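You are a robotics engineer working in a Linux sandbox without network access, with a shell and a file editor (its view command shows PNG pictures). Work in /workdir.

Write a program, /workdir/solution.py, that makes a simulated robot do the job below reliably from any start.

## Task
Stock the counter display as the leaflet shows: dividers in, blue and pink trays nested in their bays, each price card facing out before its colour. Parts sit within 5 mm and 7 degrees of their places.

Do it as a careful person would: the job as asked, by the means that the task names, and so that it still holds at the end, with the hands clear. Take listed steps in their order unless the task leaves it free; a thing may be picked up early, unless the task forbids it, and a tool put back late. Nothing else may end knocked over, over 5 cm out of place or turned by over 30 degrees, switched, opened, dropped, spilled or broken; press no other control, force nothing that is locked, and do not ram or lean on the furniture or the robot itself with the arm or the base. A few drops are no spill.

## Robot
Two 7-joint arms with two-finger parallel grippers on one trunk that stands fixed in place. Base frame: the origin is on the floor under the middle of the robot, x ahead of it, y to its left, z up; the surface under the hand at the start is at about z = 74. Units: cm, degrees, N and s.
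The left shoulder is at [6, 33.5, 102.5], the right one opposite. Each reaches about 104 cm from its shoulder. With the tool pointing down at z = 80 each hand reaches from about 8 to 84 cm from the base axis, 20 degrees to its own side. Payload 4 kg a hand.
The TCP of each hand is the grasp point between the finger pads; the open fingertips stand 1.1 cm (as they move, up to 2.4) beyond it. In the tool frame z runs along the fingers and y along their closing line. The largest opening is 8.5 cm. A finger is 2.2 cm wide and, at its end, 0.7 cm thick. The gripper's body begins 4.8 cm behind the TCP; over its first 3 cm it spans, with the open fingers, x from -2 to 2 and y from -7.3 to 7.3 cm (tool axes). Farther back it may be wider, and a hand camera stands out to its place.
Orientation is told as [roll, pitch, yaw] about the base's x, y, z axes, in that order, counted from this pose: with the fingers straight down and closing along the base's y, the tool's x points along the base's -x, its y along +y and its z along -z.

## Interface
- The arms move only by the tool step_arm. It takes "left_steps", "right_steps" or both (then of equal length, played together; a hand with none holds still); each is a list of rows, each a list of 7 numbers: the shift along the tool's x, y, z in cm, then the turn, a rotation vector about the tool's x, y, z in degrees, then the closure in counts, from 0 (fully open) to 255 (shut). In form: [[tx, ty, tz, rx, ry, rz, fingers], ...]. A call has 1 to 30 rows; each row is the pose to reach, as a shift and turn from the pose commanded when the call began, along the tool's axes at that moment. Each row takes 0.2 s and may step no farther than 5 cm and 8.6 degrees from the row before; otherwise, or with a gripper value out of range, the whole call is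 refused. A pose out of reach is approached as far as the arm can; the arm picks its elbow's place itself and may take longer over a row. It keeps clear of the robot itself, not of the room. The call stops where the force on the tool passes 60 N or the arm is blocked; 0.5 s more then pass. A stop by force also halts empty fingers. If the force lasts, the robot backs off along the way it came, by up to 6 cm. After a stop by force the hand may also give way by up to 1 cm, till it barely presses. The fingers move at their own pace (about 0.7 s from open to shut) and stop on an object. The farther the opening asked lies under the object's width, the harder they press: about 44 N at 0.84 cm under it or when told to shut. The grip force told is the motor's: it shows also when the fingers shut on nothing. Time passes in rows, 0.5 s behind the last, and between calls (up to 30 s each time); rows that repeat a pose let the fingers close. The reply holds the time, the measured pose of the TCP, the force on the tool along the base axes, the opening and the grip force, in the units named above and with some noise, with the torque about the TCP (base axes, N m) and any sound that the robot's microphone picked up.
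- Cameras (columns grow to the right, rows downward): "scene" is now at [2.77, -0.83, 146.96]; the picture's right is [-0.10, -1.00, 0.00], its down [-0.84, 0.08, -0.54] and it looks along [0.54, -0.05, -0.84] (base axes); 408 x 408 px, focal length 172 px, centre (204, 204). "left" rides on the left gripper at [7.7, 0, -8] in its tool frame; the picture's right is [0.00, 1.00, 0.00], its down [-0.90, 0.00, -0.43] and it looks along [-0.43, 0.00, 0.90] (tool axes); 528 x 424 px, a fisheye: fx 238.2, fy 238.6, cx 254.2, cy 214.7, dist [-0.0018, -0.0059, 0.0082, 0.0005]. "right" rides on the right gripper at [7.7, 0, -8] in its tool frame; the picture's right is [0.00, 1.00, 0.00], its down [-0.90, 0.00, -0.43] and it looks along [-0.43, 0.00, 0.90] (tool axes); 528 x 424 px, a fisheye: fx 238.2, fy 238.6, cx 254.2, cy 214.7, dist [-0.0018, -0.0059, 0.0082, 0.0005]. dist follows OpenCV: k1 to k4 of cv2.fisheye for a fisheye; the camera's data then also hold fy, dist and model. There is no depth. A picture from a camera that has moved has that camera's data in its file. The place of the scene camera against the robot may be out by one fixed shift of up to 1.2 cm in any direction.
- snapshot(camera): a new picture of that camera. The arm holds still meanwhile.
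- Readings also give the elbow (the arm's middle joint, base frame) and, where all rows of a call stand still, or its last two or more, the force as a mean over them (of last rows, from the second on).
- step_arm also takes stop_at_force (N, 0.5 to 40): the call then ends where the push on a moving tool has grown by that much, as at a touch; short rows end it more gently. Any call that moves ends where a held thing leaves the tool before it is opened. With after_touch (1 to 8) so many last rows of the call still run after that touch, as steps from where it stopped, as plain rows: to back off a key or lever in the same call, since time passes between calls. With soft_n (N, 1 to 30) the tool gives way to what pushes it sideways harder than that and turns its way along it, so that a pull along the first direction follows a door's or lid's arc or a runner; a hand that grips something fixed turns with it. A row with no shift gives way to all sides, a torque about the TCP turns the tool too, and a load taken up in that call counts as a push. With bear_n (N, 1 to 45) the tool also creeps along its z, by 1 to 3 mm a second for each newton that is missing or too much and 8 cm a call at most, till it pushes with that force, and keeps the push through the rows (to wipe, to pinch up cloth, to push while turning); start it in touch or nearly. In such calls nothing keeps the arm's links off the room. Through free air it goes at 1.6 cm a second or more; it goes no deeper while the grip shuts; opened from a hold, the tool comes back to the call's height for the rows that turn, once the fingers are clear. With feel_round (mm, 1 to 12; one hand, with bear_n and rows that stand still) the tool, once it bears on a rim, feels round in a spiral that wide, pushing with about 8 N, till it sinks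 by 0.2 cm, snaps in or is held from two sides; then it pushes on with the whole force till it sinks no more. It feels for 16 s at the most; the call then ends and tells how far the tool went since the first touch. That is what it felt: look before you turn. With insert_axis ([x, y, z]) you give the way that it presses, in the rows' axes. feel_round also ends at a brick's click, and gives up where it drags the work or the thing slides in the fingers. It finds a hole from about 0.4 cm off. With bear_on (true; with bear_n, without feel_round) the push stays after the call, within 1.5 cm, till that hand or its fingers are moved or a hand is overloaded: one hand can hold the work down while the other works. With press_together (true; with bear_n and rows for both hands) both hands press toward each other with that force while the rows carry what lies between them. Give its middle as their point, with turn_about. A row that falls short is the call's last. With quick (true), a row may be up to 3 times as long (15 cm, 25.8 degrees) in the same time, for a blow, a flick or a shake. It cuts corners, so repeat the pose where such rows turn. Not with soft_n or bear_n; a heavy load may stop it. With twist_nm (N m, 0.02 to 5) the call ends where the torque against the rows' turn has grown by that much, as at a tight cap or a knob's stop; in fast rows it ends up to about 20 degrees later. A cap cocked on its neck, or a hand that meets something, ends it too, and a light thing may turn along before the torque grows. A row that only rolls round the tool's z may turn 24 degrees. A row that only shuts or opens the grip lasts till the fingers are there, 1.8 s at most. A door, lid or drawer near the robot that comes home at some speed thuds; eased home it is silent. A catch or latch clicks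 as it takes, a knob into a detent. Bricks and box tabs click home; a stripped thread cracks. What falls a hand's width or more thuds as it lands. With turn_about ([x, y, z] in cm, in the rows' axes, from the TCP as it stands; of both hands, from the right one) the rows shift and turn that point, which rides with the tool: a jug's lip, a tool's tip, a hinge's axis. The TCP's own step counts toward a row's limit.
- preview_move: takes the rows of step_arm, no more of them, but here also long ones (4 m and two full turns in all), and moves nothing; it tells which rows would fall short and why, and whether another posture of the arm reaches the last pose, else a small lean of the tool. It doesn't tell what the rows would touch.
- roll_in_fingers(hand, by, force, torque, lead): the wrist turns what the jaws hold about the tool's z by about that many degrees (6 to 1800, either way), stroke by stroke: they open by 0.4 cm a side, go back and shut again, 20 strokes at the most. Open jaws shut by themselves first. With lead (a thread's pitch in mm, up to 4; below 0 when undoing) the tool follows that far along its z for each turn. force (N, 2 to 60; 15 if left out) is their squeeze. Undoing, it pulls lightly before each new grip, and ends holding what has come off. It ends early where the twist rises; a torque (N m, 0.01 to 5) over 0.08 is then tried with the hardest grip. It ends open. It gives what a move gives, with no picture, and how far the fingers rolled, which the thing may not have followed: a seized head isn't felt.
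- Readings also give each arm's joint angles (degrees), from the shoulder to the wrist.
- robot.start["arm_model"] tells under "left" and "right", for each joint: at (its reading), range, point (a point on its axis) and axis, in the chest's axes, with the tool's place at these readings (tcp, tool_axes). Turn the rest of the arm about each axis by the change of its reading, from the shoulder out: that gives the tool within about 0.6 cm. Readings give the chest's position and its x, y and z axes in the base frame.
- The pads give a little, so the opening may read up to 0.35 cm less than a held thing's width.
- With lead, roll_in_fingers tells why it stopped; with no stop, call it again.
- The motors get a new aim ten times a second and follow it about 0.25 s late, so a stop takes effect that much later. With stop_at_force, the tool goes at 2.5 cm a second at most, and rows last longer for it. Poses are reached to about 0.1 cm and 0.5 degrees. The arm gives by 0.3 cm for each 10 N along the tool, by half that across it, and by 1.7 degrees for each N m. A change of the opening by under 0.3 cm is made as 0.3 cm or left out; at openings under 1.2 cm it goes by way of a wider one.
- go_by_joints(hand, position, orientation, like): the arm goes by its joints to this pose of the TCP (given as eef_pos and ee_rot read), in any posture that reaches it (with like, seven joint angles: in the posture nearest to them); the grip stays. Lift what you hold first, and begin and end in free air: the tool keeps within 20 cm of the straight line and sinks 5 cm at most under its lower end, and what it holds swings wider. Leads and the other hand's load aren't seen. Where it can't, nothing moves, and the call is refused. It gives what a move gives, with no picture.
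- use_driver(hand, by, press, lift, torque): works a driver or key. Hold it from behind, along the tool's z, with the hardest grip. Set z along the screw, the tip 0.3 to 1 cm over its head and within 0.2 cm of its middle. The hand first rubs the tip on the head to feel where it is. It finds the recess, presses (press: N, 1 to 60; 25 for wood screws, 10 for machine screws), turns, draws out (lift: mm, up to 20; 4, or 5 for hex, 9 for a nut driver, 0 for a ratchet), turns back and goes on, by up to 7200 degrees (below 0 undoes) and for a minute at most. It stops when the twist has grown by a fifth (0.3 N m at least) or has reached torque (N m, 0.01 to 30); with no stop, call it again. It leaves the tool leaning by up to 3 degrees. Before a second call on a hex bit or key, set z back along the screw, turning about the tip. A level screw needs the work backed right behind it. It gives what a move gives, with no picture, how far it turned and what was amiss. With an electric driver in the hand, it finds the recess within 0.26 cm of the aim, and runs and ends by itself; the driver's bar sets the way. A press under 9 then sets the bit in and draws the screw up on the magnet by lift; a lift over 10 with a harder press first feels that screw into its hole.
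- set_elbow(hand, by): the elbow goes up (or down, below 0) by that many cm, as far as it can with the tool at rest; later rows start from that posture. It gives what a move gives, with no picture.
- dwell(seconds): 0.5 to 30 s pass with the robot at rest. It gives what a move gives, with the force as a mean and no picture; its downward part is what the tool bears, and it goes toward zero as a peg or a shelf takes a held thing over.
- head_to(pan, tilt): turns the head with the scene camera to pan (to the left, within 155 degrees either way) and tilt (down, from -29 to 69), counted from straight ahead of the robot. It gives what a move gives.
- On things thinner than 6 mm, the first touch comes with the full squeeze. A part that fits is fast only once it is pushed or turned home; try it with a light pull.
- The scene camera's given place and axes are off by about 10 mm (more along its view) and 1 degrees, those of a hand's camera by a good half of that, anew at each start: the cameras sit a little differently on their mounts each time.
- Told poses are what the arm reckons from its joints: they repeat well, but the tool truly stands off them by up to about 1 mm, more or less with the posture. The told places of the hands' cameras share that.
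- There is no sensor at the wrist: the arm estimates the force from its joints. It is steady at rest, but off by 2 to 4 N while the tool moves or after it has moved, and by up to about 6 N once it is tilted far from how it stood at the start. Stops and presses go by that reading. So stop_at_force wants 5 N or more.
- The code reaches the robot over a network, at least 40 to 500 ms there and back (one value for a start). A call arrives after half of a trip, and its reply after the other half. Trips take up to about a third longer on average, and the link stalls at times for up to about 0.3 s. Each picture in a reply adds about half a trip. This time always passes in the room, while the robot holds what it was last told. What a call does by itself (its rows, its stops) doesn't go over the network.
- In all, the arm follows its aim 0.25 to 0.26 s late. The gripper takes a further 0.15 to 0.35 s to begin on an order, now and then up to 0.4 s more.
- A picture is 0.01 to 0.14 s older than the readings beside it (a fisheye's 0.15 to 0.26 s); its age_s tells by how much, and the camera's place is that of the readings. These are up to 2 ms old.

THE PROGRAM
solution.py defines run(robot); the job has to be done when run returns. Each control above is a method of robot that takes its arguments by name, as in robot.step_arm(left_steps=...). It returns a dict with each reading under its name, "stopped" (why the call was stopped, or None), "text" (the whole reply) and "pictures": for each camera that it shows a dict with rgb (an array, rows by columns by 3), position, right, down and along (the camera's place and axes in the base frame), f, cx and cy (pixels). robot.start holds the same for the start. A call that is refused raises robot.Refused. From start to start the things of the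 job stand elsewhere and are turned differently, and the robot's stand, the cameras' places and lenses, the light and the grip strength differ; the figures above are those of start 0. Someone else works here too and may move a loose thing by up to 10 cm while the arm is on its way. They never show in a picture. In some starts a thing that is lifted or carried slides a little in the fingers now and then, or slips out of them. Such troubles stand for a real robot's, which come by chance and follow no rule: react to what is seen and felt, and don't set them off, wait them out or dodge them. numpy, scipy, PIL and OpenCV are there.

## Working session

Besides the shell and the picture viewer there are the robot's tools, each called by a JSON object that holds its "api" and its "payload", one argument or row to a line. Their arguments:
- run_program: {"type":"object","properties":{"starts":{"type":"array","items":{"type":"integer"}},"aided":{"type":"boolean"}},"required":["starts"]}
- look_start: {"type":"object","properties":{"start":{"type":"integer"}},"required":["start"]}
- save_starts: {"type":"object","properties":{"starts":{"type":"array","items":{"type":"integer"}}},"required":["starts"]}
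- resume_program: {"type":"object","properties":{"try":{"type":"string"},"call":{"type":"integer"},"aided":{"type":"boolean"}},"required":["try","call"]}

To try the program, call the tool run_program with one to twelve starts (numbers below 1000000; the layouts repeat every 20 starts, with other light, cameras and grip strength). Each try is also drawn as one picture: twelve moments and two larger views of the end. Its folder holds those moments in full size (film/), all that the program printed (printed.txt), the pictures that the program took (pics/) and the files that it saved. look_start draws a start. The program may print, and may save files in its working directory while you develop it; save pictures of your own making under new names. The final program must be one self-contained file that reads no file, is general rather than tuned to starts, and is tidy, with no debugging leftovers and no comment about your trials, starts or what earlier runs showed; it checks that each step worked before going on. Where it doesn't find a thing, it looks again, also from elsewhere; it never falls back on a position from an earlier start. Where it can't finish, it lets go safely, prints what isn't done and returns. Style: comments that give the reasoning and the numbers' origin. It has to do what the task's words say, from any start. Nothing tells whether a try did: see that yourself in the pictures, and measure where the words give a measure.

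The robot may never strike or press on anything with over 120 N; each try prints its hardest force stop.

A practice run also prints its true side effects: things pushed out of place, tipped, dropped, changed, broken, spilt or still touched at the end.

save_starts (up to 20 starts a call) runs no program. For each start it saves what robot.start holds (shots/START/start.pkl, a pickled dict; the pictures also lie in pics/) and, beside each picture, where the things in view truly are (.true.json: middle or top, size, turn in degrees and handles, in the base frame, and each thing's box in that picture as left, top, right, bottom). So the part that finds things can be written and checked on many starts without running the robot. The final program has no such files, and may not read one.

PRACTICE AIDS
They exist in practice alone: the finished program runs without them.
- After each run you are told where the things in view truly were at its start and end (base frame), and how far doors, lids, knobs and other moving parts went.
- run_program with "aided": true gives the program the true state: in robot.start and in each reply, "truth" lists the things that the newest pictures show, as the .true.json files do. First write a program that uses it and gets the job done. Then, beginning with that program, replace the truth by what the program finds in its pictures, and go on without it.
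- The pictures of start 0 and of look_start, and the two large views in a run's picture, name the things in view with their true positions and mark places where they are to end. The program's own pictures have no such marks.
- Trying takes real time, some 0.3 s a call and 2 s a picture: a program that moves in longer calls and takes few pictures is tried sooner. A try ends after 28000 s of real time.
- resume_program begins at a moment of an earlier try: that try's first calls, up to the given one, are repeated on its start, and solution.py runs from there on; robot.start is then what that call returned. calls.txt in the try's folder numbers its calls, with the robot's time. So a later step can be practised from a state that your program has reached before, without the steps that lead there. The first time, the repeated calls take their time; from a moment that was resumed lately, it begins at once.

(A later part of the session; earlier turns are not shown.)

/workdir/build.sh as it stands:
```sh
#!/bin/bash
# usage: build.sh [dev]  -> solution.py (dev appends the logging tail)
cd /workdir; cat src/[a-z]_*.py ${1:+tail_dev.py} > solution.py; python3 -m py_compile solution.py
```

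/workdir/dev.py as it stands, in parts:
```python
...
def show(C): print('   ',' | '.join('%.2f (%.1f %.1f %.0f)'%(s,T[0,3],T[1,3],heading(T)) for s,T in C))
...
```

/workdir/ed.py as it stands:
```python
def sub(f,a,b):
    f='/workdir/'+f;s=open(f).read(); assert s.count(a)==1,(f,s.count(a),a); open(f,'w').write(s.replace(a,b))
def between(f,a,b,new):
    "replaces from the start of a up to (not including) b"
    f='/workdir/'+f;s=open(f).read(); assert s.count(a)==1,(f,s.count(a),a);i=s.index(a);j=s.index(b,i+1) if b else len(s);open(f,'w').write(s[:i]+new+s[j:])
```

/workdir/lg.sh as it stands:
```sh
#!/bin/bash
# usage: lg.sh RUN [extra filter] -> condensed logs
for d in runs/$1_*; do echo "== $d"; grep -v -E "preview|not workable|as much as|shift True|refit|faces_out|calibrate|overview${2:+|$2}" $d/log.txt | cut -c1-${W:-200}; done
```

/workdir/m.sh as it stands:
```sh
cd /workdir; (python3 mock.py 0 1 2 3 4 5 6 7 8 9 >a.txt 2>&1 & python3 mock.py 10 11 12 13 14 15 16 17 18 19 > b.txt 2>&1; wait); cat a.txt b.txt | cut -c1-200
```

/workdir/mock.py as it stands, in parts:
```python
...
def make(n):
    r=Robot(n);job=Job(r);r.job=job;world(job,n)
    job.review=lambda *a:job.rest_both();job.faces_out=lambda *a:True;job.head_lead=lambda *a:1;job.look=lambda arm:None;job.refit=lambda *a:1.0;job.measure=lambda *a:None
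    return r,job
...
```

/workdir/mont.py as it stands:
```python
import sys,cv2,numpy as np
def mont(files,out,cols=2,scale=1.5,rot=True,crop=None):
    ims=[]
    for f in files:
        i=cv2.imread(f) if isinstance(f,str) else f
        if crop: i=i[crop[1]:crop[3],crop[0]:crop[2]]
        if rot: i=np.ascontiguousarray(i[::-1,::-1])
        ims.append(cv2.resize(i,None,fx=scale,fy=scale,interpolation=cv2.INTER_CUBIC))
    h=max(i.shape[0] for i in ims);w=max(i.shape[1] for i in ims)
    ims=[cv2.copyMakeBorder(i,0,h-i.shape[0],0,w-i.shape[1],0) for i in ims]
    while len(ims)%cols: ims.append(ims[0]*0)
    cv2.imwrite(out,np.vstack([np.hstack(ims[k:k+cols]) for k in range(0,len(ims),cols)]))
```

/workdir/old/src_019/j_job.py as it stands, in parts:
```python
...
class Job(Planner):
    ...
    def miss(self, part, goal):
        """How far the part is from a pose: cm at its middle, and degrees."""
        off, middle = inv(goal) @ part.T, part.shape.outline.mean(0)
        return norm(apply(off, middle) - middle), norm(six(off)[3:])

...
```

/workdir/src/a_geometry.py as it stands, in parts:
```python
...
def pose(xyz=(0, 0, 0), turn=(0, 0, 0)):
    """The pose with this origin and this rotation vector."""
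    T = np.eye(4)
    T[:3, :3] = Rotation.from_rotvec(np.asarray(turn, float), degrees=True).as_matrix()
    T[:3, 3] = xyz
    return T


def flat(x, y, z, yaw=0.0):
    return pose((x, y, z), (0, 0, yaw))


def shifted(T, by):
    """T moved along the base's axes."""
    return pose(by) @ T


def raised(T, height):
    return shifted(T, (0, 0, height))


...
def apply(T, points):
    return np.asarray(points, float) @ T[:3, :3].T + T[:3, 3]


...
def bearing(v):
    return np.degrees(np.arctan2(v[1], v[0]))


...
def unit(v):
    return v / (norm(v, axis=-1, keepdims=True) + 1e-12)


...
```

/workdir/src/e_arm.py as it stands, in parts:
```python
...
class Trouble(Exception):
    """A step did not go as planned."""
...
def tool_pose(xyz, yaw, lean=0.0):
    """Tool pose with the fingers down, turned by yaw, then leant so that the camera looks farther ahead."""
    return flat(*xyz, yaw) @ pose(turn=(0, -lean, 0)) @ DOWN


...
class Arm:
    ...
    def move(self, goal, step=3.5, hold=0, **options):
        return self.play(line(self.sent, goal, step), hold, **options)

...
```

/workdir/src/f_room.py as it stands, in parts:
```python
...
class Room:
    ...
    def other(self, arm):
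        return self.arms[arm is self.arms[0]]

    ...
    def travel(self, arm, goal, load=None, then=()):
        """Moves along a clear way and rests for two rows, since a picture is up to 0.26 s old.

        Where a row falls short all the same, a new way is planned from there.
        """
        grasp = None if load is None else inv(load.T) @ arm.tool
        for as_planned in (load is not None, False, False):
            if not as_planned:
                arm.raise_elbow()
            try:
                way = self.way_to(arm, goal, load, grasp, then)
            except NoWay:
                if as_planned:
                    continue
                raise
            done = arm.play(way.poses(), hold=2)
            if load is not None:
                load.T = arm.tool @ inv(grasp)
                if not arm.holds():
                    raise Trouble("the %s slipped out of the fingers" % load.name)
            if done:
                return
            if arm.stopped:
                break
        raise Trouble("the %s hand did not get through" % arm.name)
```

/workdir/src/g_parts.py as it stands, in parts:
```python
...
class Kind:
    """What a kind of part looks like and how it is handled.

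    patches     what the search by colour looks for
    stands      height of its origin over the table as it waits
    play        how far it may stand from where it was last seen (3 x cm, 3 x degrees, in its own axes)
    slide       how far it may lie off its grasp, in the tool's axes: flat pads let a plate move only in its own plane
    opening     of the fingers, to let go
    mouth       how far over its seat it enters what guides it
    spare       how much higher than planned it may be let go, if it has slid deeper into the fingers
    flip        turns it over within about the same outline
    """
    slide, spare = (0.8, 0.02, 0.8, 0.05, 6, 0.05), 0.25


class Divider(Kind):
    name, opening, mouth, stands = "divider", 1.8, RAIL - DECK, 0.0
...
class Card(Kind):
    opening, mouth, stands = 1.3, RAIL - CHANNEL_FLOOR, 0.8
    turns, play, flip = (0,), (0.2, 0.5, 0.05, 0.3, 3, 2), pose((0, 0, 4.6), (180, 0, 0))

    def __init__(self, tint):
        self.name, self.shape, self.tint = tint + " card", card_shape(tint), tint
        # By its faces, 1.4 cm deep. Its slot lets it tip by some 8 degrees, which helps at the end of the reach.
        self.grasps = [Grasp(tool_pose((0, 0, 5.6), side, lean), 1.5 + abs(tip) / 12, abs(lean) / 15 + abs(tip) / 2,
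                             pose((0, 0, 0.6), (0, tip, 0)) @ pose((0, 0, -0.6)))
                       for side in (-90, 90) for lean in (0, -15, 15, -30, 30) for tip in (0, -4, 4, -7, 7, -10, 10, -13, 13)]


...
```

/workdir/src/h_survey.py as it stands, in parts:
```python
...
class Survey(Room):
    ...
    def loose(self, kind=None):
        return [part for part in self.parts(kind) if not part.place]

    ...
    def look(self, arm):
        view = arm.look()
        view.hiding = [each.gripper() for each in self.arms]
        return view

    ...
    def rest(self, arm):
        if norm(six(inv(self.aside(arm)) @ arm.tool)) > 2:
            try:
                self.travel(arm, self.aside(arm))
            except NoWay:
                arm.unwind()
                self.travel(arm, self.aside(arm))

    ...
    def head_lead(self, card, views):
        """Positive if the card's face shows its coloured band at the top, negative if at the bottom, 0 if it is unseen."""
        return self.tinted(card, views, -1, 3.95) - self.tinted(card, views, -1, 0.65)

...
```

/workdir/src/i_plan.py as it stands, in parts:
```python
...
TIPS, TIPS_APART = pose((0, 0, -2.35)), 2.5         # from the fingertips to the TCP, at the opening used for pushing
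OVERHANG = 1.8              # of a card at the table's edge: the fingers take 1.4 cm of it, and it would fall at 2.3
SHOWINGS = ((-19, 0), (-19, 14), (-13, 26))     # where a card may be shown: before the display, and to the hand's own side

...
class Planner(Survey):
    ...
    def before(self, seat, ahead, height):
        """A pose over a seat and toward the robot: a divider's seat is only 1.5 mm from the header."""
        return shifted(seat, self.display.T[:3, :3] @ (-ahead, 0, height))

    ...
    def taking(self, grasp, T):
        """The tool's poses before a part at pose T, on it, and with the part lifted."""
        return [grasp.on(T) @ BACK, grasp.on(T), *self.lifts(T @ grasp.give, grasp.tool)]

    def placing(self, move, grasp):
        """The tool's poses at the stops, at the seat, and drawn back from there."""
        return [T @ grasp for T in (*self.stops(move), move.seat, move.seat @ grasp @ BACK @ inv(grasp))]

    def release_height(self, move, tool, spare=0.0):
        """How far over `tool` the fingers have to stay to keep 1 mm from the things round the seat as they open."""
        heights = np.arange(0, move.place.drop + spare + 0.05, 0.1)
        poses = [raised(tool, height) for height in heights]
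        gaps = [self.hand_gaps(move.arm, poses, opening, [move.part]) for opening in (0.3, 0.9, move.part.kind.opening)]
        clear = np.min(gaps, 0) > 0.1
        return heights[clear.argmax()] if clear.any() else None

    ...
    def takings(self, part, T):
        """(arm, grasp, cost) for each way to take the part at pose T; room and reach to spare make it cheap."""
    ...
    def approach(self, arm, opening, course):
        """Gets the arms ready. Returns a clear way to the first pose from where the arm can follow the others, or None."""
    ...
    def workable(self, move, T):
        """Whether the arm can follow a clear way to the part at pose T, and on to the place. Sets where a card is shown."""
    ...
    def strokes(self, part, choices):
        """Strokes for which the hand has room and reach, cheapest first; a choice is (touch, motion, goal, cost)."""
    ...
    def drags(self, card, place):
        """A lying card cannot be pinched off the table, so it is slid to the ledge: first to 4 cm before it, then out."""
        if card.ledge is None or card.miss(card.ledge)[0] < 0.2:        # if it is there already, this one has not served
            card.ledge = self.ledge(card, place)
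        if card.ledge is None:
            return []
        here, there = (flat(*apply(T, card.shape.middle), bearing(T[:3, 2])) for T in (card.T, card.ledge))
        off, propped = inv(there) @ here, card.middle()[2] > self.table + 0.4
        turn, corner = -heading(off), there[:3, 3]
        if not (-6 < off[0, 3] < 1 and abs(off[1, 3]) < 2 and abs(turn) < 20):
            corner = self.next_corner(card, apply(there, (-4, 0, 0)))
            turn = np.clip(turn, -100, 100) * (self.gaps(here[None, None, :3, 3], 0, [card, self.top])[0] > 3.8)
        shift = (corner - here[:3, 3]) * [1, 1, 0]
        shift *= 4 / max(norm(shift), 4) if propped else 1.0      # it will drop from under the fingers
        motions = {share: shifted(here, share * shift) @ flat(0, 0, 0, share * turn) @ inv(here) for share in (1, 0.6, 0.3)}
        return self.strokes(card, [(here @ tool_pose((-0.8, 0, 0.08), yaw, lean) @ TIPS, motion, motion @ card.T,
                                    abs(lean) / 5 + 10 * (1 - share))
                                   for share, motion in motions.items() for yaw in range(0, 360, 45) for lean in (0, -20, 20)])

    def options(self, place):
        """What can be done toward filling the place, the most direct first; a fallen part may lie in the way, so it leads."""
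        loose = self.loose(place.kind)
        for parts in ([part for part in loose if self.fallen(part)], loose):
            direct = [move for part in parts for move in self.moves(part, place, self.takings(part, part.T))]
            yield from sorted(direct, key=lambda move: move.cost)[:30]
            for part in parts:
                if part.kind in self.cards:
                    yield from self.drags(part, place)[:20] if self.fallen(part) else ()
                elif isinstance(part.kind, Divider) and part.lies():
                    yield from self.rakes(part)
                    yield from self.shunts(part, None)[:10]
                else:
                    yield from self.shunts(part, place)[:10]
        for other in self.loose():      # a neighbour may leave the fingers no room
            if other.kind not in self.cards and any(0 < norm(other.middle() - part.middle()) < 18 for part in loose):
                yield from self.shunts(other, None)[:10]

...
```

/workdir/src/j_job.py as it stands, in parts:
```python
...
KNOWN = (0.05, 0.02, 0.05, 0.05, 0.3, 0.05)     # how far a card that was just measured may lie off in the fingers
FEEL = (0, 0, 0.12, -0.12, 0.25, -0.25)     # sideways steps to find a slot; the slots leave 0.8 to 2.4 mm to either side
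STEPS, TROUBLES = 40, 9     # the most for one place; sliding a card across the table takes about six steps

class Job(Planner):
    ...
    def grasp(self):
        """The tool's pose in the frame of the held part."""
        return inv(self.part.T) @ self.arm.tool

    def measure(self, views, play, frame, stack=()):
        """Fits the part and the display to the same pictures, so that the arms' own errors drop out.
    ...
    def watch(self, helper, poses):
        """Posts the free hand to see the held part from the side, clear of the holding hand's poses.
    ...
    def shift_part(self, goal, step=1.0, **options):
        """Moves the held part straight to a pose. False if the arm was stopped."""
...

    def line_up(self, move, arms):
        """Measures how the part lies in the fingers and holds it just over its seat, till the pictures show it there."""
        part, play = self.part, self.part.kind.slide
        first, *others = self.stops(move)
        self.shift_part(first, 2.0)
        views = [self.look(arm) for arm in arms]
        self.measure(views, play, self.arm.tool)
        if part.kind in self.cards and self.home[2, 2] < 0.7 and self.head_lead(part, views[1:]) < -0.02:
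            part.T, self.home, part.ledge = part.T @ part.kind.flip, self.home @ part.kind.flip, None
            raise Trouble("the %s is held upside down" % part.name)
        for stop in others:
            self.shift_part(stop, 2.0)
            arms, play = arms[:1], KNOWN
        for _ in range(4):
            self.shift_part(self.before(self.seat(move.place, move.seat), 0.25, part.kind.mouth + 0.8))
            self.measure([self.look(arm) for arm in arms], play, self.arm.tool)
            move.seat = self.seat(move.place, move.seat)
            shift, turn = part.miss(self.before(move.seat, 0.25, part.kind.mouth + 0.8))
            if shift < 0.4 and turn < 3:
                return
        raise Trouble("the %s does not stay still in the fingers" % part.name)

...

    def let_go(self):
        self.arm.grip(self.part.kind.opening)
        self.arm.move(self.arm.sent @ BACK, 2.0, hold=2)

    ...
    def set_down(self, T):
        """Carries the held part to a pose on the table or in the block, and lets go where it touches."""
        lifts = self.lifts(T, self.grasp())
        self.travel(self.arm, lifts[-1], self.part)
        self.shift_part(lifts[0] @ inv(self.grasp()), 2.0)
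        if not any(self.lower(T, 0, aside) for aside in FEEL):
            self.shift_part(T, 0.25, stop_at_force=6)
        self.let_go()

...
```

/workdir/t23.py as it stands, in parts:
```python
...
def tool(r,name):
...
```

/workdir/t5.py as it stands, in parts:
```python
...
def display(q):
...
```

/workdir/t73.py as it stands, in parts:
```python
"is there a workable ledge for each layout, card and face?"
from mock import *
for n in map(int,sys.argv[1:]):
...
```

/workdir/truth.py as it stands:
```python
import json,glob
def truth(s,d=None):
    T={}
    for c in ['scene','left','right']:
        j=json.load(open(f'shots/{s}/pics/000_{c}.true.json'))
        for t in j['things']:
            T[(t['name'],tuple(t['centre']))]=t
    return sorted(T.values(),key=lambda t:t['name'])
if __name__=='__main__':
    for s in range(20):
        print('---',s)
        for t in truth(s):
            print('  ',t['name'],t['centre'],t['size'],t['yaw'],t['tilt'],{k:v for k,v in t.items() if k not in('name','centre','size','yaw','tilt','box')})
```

```bash
cd /workdir; python3 - <<'E'
from ed import *
sub('src/i_plan.py','SHOWINGS = ((-19, 0), (-19, 14), (-13, 26)) ','SHOWINGS = ((-19, 0), (-15, 24), (-15, 32)) ')
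between('src/j_job.py','''    def line_up(self, move, arms):''','''    def let_go(self):''','''    def show(self, stop):
        """Measures how a card lies in the fingers, with the help of the free hand, which then makes room again."""
        card, helper = self.part, self.other(self.arm)
        self.shift_part(stop, 2.0)
        self.watch(helper, [self.arm.tool])
        views = [self.look(self.arm), self.look(helper)]
        self.measure(views, card.kind.slide, self.arm.tool)
        if self.home[2, 2] < 0.7 and self.head_lead(card, views[1:]) < -0.02:
            card.T, self.home, card.ledge = card.T @ card.kind.flip, self.home @ card.kind.flip, None
            raise Trouble("the %s is held upside down" % card.name)
        self.rest(helper)

    def line_up(self, move):
        """Measures how the part lies in the fingers and holds it just over its seat, till the pictures show it there."""
        part, stops = self.part, self.stops(move)
        if part.kind in self.cards:
            arms, play = [self.arm], KNOWN
            self.show(stops[0])
            self.shift_part(stops[1], 2.0)
        else:
            arms, play = [self.arm, self.other(self.arm)], part.kind.slide
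            self.shift_part(stops[0], 2.0)
            self.measure([self.look(arm) for arm in arms], play, self.arm.tool)
        for _ in range(4):
            self.shift_part(self.before(self.seat(move.place, move.seat), 0.25, part.kind.mouth + 0.8))
            self.measure([self.look(arm) for arm in arms], play, self.arm.tool)
            move.seat = self.seat(move.place, move.seat)
            shift, turn = part.miss(self.before(move.seat, 0.25, part.kind.mouth + 0.8))
            if shift < 0.4 and turn < 3:
                return
        raise Trouble("the %s does not stay still in the fingers" % part.name)

    def lower(self, seat, short, aside):
        """Lowers the held part, with a guard on the force, till it is `short` over its seat; else it lifts it again."""
        aim = shifted(seat, apply(flat(0, 0, 0, bearing(self.arm.tool[:3, 1])), (*aside, 0)))
        self.shift_part(raised(aim, self.part.kind.mouth + 0.4))
        self.shift_part(raised(aim, short or -0.15), 0.25, stop_at_force=6)
        if self.part.T[2, 3] - seat[2, 3] < short + 0.4:
            return True
        self.shift_part(raised(aim, self.part.kind.mouth + 1.5))
        return False

    def insert(self, move):
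        """Brings the held part over its place, lines it up by sight and lowers it."""
        arm, part = move.arm, move.part
        stop, *onward = self.placing(move, self.grasp())
        self.travel(arm, stop, part, onward)
        if part.kind not in self.cards:
            self.watch(self.other(arm), [stop, *onward])
        for aside in part.kind.feel:
            self.line_up(move)
            seat = shifted(move.seat, move.place.lead * unit((arm.tool - part.T)[:3, 3] * [1, 1, 0]))
            short = self.release_height(move, seat @ self.grasp(), part.kind.spare)
            if short is None:
                break
            if self.lower(seat, short, aside):
                return
        raise Trouble("the %s does not go into its place" % part.name)

''')
sub('src/j_job.py','for aside in FEEL):','for aside in self.part.kind.feel):')
sub('src/j_job.py','''FEEL = (0, 0, 0.12, -0.12, 0.25, -0.25)     # sideways steps to find a slot; the slots leave 0.8 to 2.4 mm to either side
''','')
sub('src/g_parts.py','''    flip        turns it over within about the same outline
    """
    slide, spare = (0.8, 0.02, 0.8, 0.05, 6, 0.05), 0.25
''','''    flip        turns it over within about the same outline
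    feel        steps across and along the fingers' faces, to find a slot that it has missed
    """
    slide, spare = (0.8, 0.02, 0.8, 0.05, 6, 0.05), 0.25
    feel = [(across, 0) for across in (0, 0, 0.12, -0.12, 0.25, -0.25)]     # a divider's slots leave 2 mm to either side
''')
sub('src/g_parts.py','''pose((0, 0, 4.6), (180, 0, 0))
''','''pose((0, 0, 4.6), (180, 0, 0))
    feel = [(0, 0), (0, 0), *itertools.product((0.1, -0.1), (0.2, -0.2))]       # its guides leave 1.4 and 2.8 mm
''')
sub('src/f_room.py','''            if arm.stopped:
                break
''','''            if arm.stopped and "robot's body" not in arm.stopped:
                break
''')
sub('src/f_room.py','''        Where a row falls short all the same, a new way is planned from there.''','''        Where a row falls short all the same, or the arm halts to keep clear of the robot, a new way is planned from there.''')
between('src/i_plan.py','''        return self.strokes(card, [(here @''','''    def options''','''        # The fingers give way along their closing line, so that had best lie across the stroke.
        askew = {yaw: abs((here @ flat(0, 0, 0, yaw))[:3, 1] @ unit(shift)) for yaw in range(0, 360, 45)}
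        return self.strokes(card, [(here @ tool_pose((-0.8, 0, 0.08), yaw, lean) @ TIPS, motion, motion @ card.T,
                                    abs(lean) / 5 + 10 * (1 - share) + 2 * askew[yaw])
                                   for share, motion in motions.items() for yaw in askew for lean in (0, -20, 20)])

''')
E
cat src/a_geometry.py; sed -n '/_mh = /,$p' tail_dev.py
./build.sh dev; (python3 t73.py 1 3 9 11 12  >a.txt 2>&1 & python3 t73.py 14 16 17 18 19 > b.txt 2>&1; wait); cat a.txt b.txt
```

```text
import itertools

import cv2
import numpy as np
from numpy.lib.stride_tricks import sliding_window_view
from scipy.ndimage import gaussian_filter1d, maximum_filter, minimum_filter
from scipy.sparse.csgraph import dijkstra
from scipy.spatial import ConvexHull
from scipy.spatial.transform import Rotation
from scipy.stats import qmc

inv = np.linalg.inv
norm = np.linalg.norm


# ---------------------------------------------------------------- poses (4 x 4 matrices; cm and degrees)

def pose(xyz=(0, 0, 0), turn=(0, 0, 0)):
    """The pose with this origin and this rotation vector."""
    T = np.eye(4)
    T[:3, :3] = Rotation.from_rotvec(np.asarray(turn, float), degrees=True).as_matrix()
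    T[:3, 3] = xyz
    return T


def flat(x, y, z, yaw=0.0):
    return pose((x, y, z), (0, 0, yaw))


def shifted(T, by):
    """T moved along the base's axes."""
    return pose(by) @ T


def raised(T, height):
    return shifted(T, (0, 0, height))


def six(T):
    """Shift and rotation vector of a pose."""
    return np.r_[T[:3, 3], Rotation.from_matrix(T[:3, :3]).as_rotvec(degrees=True)]


def apply(T, points):
    return np.asarray(points, float) @ T[:3, :3].T + T[:3, 3]


def carried(poses, points):
    """The points at each of the poses (poses x points x 3)."""
    return np.einsum("nij,mj->nmi", poses[:, :3, :3], points) + poses[:, None, :3, 3]


def bearing(v):
    return np.degrees(np.arctan2(v[1], v[0]))


def heading(T):
    return bearing(T[:, 0])


def wrap(angle, period=360.0):
    return (angle + period / 2) % period - period / 2


def unit(v):
    return v / (norm(v, axis=-1, keepdims=True) + 1e-12)


DOWN = np.diag([-1.0, 1.0, -1.0, 1.0])      # the tool's axes at orientation [0, 0, 0]
_mh = Job.measure
def _measure(s, views, play, frame, *a):
    arm, part = s.arm, s.part
    T0, D0 = part.T, s.display.T; _state["fits"] = 0
    _state.setdefault("measures", []).append(dict(call=_state["calls"], play=play, frame=frame, part=part.number, stack=[b.number for b in (a[0] if a else [])], views=[(v.arm.name, v.T, [(h.T, x.opening) for h, x in zip(v.hiding, s.arms)]) for v in views],
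        bodies=[(b.name, b.number, b.T, getattr(b, "place", None) and s.places.index(b.place) + 1) for b in s.bodies], truth=_state["truth"]))
    try: return _mh(s, views, play, frame, *a)
    finally: log("held:" if arm.holds() else "seated:", six(inv(frame) @ part.T @ inv(T0) @ frame), "D", six(inv(D0) @ s.display.T)[[0, 1, 2, 5]], "share %.2f/%.2f" % (_ag(views[-1:], part, s.bodies), _ag(views, s.display, s.bodies)), "fits", _state["fits"], _true(part), "" if arm.holds() else "est %s" % apply(inv(s.display.T) @ part.T, (0, 0, 0)))
Job.measure = _measure
_wrap(Job, "slide_tray", before=True)
_wrap(Job, "release_height", lambda s, r, *a: s.arm and s.arm.holds() and log("short", r))
_ag = agreement
_fit = fit
def fit(*a):
    _state["fits"] = _state.get("fits", 0) + 1
    return _fit(*a)
_run = run
def run(robot):
    t = _time.process_time()
    try: _run(_Robot(robot))
    finally: log("cpu", _time.process_time() - t); _pickle.dump(_state["trace"], open("trace.pkl", "wb")); _pickle.dump(_state.get("measures"), open("measures.pkl", "wb"))
1 [ 58. -12.] [13, 2, 0]/56 [0, 1, 2]/56 [3, 0, 0]/43 [3, 1, 2]/16 57s
3 [ 48. -17.] [21, 0, 0]/56 [25, 2, 0]/56 [22, 0, 0]/48 [2, 0, 0]/12 105s
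9 [63. -7.] [20, 8, 0]/39 [7, 17, 3]/39 [5, 4, 0]/18 [7, 17, 3]/31 42s
11 [ 53. -12.] [15, 0, 1]/64 [12, 3, 15]/64 [21, 0, 0]/57 [3, 0, 3]/18 114s
12 [ 58. -12.] [13, 2, 0]/56 [1, 1, 4]/56 [3, 0, 0]/43 [4, 1, 4]/16 57s
14 [ 58. -12.] [25, 0, 2]/56 [4, 10, 14]/56 [17, 0, 0]/43 [4, 2, 3]/16 89s
16 [ 58. -12.] [13, 2, 0]/56 [0, 1, 2]/56 [3, 0, 0]/43 [3, 1, 2]/16 57s
17 [48. -7.] [12, 4, 0]/42 [6, 0, 0]/42 [10, 7, 0]/41 [6, 0, 0]/24 44s
18 [ 63. -12.] [7, 5, 0]/42 [4, 12, 1]/18 [1, 2, 0]/34 [5, 12, 1]/18 36s
19 [ 48. -12.] [15, 0, 0]/64 [15, 2, 6]/64 [20, 0, 0]/57 [3, 0, 0]/20 108s
```

```bash
cd /workdir; cat > t74.py <<'E'
from mock import *
import dev
G=Job.workable.__wrapped__.__globals__ if hasattr(Job.workable,'__wrapped__') else Job.workable.__globals__
for n in map(int,sys.argv[1:]):
  res={}
  for k in (10,11):
   for face in (0,180):
    r,job=make(n)
    for arm in job.arms: job.rest(arm)
    for pl in job.places[:k]:
        p=job.loose(pl.kind)[0];p.T=job.display.T@pl.seat;p.place=pl
    pl=job.places[k];card=job.loose(pl.kind)[0]
    card.T=job.display.T@flat(-20,0,.08,0)@pose(turn=(0,90,0))@flat(0,0,0,face)
    spots = [job.top.T @ flat(x, y, 0.08, yaw) @ pose((OVERHANG - 4.6, 0, 0), (0, 90, 0)) @ flat(0, 0, 0, 90 + 90 * np.sign(card.T[2,0]))
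                 for away in range(5, 26, 4) for x, y, yaw in ((0, -away, 180), (away, 0, 90))]
    G['SHOWINGS']=((-19,0),)
    moves = [(move, T) for T in spots for move in job.moves(card, pl, job.takings(card, T))[:8]]
    moves=[(m,T) for m,T in moves if job.approach(m.arm,m.grasp.opening,job.taking(m.grasp,T))]
    for sh in ((-19,0),(-13,0),(-13,14),(-13,26),(-8,26),(0,28),(-13,36),(-4,36),(-22,26)):
        G['SHOWINGS']=(sh,)
        res.setdefault(sh,[]).append(sum(job.workable(m,T) for m,T in moves))
  print(n,job.display.T[:2,3].round(),*['%s %s'%x for x in res.items()],sep='\n  ',flush=True)
E
(python3 t74.py 1 3 >a.txt 2>&1 & python3 t74.py 18 17 > b.txt 2>&1; wait); cat a.txt b.txt
```

```text
Still running in the background as job /tmp/bash_jobs.1000/2de4d355e7a6 (pid 12785).
```

```bash
cat /tmp/bash_jobs.1000/2de4d355e7a6/stdout
```

```text
1
  [ 58. -12.]
  (-19, 0) [13, 0, 3, 3]
  (-13, 0) [8, 2, 3, 4]
  (-13, 14) [14, 1, 3, 1]
  (-13, 26) [16, 8, 4, 8]
  (-8, 26) [16, 9, 4, 9]
  (0, 28) [16, 10, 4, 10]
  (-13, 36) [15, 5, 3, 5]
  (-4, 36) [16, 11, 4, 11]
  (-22, 26) [15, 1, 3, 1]
3
  [ 48. -17.]
  (-19, 0) [21, 25, 22, 2]
  (-13, 0) [25, 27, 20, 2]
  (-13, 14) [9, 24, 17, 2]
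  (-13, 26) [6, 23, 0, 0]
  (-8, 26) [7, 21, 0, 0]
  (0, 28) [18, 23, 0, 0]
  (-13, 36) [6, 25, 0, 0]
  (-4, 36) [7, 27, 0, 1]
  (-22, 26) [6, 27, 0, 0]
18
  [ 63. -12.]
  (-19, 0) [7, 4, 1, 5]
  (-13, 0) [7, 5, 3, 5]
  (-13, 14) [8, 12, 1, 12]
  (-13, 26) [12, 15, 3, 15]
  (-8, 26) [12, 15, 3, 15]
  (0, 28) [12, 15, 3, 15]
  (-13, 36) [12, 17, 3, 17]
  (-4, 36) [12, 15, 3, 15]
  (-22, 26) [10, 6, 1, 6]
17
  [48. -7.]
  (-19, 0) [12, 6, 10, 6]
  (-13, 0) [12, 6, 10, 6]
  (-13, 14) [16, 4, 13, 4]
  (-13, 26) [16, 4, 17, 4]
  (-8, 26) [16, 6, 17, 6]
  (0, 28) [16, 14, 17, 14]
  (-13, 36) [16, 6, 17, 6]
  (-4, 36) [16, 10, 17, 10]
  (-22, 26) [11, 0, 10, 0]
```

```bash
cd /workdir; python3 - <<'E'
from ed import *
sub('src/i_plan.py','SHOWINGS = ((-19, 0), (-15, 24), (-15, 32))     # where a card may be shown: before the display, and to the hand\'s own side','SHOWINGS = ((-19, 0), (-13, 26))        # where a card is shown: before the display, or else toward the hand\'s own side')
E
./build.sh dev; python3 t69.py | tail -8; bash m.sh
```

```text
[45.042 55.082] 29 None 
[49.042 55.088] 83 None 
[37.042 55.07 ] 31 None 
[26.852 48.854] 26 [-54.  63.  22. 102. -53. 103.  86.] 0 0 [-152, 3, -90, -90, -90]
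[[ 0.    -0.002 -1.    26.852]
 [-0.     1.    -0.002 48.854]
 [ 1.     0.     0.    74.178]
 [ 0.     0.     0.     1.   ]]
0 r0 r0 l0 l21 r16 r2 r2 r14 l22 r0 r7 r1 | rows 2355 calls 208 elbows 6 cpu 13
1 r0 r25 l25 l7 l7 l7 r13 r0 l21 r2 r0 r0 | rows 2428 calls 213 elbows 8 cpu 11
2 r25 l25 l10 r0 r14 l7 r0 r0 l13 l7 r0 r0 | rows 2467 calls 213 elbows 5 cpu 13
3 r0 l25 l25 l7 l21 r0 l21 r16 r18 r35 r0 r0 | rows 2502 calls 213 elbows 6 cpu 12
4 r0 r0 l25 l21 l21 r14 l7 r2 l21 l11 r0 r0 | rows 2594 calls 221 elbows 9 cpu 12
5 r0 l0 l0 r0 l7 l9 l21 l7 l3 r0 r0 r0 | rows 2430 calls 220 elbows 11 cpu 12
6 r0 l0 l35 l9 r0 r18 r0 l9 l14 r49 r0 r0 | rows 2508 calls 214 elbows 7 cpu 11
7 r25 l25 l25 l21 l21 r0 l8 r14 r35 r35 r0 r0 | rows 2551 calls 220 elbows 6 cpu 12
8 r0 l0 l35 l21 r14 l21 l21 r2 l16 r35 r0 r0 | rows 2463 calls 218 elbows 9 cpu 13
9 r0 r0 l10 l23 l21 l7 l8 r14 l15 r2 r0 r0 | rows 2467 calls 215 elbows 10 cpu 12
10 r0 r0 l0 r0 l7 l21 r2 r0 l21 l7 r0 r0 | rows 2508 calls 218 elbows 8 cpu 14
11 r0 r0 l0 l7 r16 r0 l7 l7 l21 r13 r0 r0 | rows 2526 calls 222 elbows 8 cpu 13
12 r0 r0 r0 l21 l7 l7 l8 r16 l25 r27 r0 r0 | rows 2397 calls 214 elbows 8 cpu 11
13 r0 r0 l10 r14 l21 l21 r16 r0 l25 l7 r0 r0 | rows 2471 calls 216 elbows 10 cpu 12
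14 r0 r35 l25 r0 l7 l9 l7 r14 l7 r4 r0 r0 | rows 2426 calls 212 elbows 9 cpu 12
15 r0 r0 l0 l7 l21 r0 r16 r14 l7 r0 r0 r0 | rows 2537 calls 219 elbows 9 cpu 13
16 r0 r0 r27 l7 r16 l7 r16 r0 l21 r13 r0 r0 | rows 2422 calls 216 elbows 11 cpu 11
17 r0 r0 r25 r0 l21 l21 l7 r0 l7 l7 r0 r0 | rows 2357 calls 213 elbows 6 cpu 11
18 r0 r0 r35 l21 l7 l9 l14 r2 r2 r13 r0 r0 | rows 2476 calls 215 elbows 10 cpu 12
19 r0 r0 l0 l7 l21 r14 l8 l7 l42 r2 r0 r0 | rows 2499 calls 216 elbows 8 cpu 13
```

```bash
cd /workdir; python3 mkexp.py 032_start431 417 '[]'
```

```text
(no output)
```

{"api": "resume_program", "payload": {
  "try": "032_start431",
  "call": 417
}}

```text
start 431: the program ran to its end; ended at 1224 s after 166 calls; force stops 0; side effects: none; picture: runs/033_start431/film.png
truly, at the start (base frame, cm): shelf divider middle [28.2, -16.5, 76.5], turned 95.0 degrees; shelf divider middle [34.1, -13.6, 76.5], turned -83.0 degrees; shelf divider middle [38.6, -12.0, 76.5], turned -90.0 degrees; snack tray middle [60.6, 12.8, 75.9], turned -74.0 degrees; snack tray middle [41.3, -56.3, 75.9], turned 96.0 degrees; snack tray middle [35.5, 34.0, 75.9], turned 85.0 degrees; snack tray middle [75.5, -33.2, 75.9], turned -104.0 degrees; snack tray middle [38.7, 15.2, 75.9], turned -84.0 degrees; snack tray middle [36.9, -37.6, 75.9], turned -117.0 degrees; snack tray middle [56.2, 31.1, 75.9], turned 176.0 degrees; price card middle [69.5, -51.8, 77.1], turned -123.0 degrees; price card middle [65.3, -49.1, 77.1], turned -123.0 degrees; counter display middle [52.7, -12.0, 79.0], turned -90.0 degrees; ticket block middle [67.4, -50.4, 75.0], turned -123.0 degrees
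truly, at the end (base frame, cm): shelf divider middle [53.0, 0.8, 78.7], turned -180.0 degrees; shelf divider middle [53.1, -11.9, 78.7], turned 0.0 degrees; shelf divider middle [53.1, -24.8, 78.7], turned 0.0 degrees; snack tray middle [53.1, -5.8, 79.2], turned -90.0 degrees; snack tray middle [53.1, -5.7, 78.7], turned 90.0 degrees; snack tray middle [53.1, -5.7, 78.1], turned -90.0 degrees; snack tray middle [53.1, -5.7, 79.8], turned -90.0 degrees; snack tray middle [53.0, -18.3, 79.2], turned 90.0 degrees; snack tray middle [53.0, -18.3, 78.7], turned -90.0 degrees; snack tray middle [53.0, -18.3, 78.1], turned -90.0 degrees; price card middle [42.9, -5.7, 76.9], turned -90.0 degrees; price card middle [43.0, -18.3, 76.9], turned -90.0 degrees
filled 12
```

```bash
cd /workdir; ./lg.sh 033 | cut -c1-190; grep -c "not workable" runs/033_start431/log.txt
```

```text
== runs/033_start431
433   829    ledge [ 0.5  -9.    0.08]
434   829  choose stroke (blue card[ 31.73 -11.12  74.33 -74.39 -65.91 -74.59], right, [31.92 -9.64 76.76], [33.9  16.86 76.76]) yaw -97 -> 0
441   871  pushed [33.87 16.87 87.15] [ 46.  48. -28.  73.  23.  65. 103.]
441   871  review [33.1  16.86 74.33]
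458   905  choose stroke (blue card[ 36.    15.97  74.24  -1.69 -90.38  -1.45], left, [34.5  16.02 76.66], [29.35 48.86 76.66]) yaw 88 -> 90
465   929  pushed [29.48 48.86 87.3 ] [-62.  16. -34. 129.  14.  38. 109.]
465   929  review [28.55 48.86 74.23]
479   960  choose stroke (blue card[ 31.23  48.3   74.28  -0.71 -90.41  -0.58], left, [30.53 48.31 76.56], [26.16 48.85 76.56]) yaw 179 -> -180
486   984  pushed [25.98 48.8  87.53] [-27.  22.   0. 121.  11.  56.  20.]
486   984  review [24.55 48.85 74.27]
504  1010  choose (blue card[ 26.67  48.81  74.23  -0.09 -90.6    0.13], left, 78, place[-10.06   6.4    0.6 ], 14.39)
523  1067    held: [-0.08  0.   -0.02 -0.   -0.38 -0.  ] D [-0.05 -0.01  0.01 -0.  ] share 0.99/0.79 fits 1  
523  1067    head_lead 0.11
530  1086    held: [ 0.01  0.03  0.   -0.01  0.06 -0.04] D [-0.03 -0.05 -0.01 -0.13] share 0.62/0.76 fits 25  
530  1086    short 0.7000000000000001
544  1130      seated: [ 0.05  0.01  0.12 -0.14  0.   -0.35] D [0.05 0.11 0.04 0.04] share 0.90/0.83 fits 1  est [-10.05   6.3    0.68]
544  1130    filled [0.12 0.42]
547  1134  choose (pink card[ 65.37 -49.02  74.9    0.04   0.13 -33.16], right, 0, place[-10.06  -6.4    0.6 ], 4.44)
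563  1168    held: [ 0.03  0.02 -0.06 -0.01  0.02  0.01] D [ 0.02 -0.05 -0.01  0.11] share 1.00/0.80 fits 1  
569  1185    held: [-0.    0.04  0.   -0.02  0.01  0.01] D [ 0.06  0.09  0.07 -0.17] share 1.00/0.77 fits 1  
569  1185    short 0.0
580  1214      seated: [-0.05  0.01  0.1   0.1   0.06 -0.46] D [-0.1  -0.02 -0.04  0.15] share 0.90/0.81 fits 1  est [-10.03  -6.35   0.74]
580  1214    filled [0.15 0.62]
580  1214  free_hand
583  1224  cpu 31.054348733999998
40
```

```bash
cd /workdir; ./build.sh dev; cp -r src old/src_034; awk 'length>130{print FILENAME": "FNR": "length}' src/*.py; tail -5 solution.py
```

```text
_run = run
def run(robot):
    t = _time.process_time()
    try: _run(_Robot(robot))
    finally: log("cpu", _time.process_time() - t); _pickle.dump(_state["trace"], open("trace.pkl", "wb")); _pickle.dump(_state.get("measures"), open("measures.pkl", "wb"))
```

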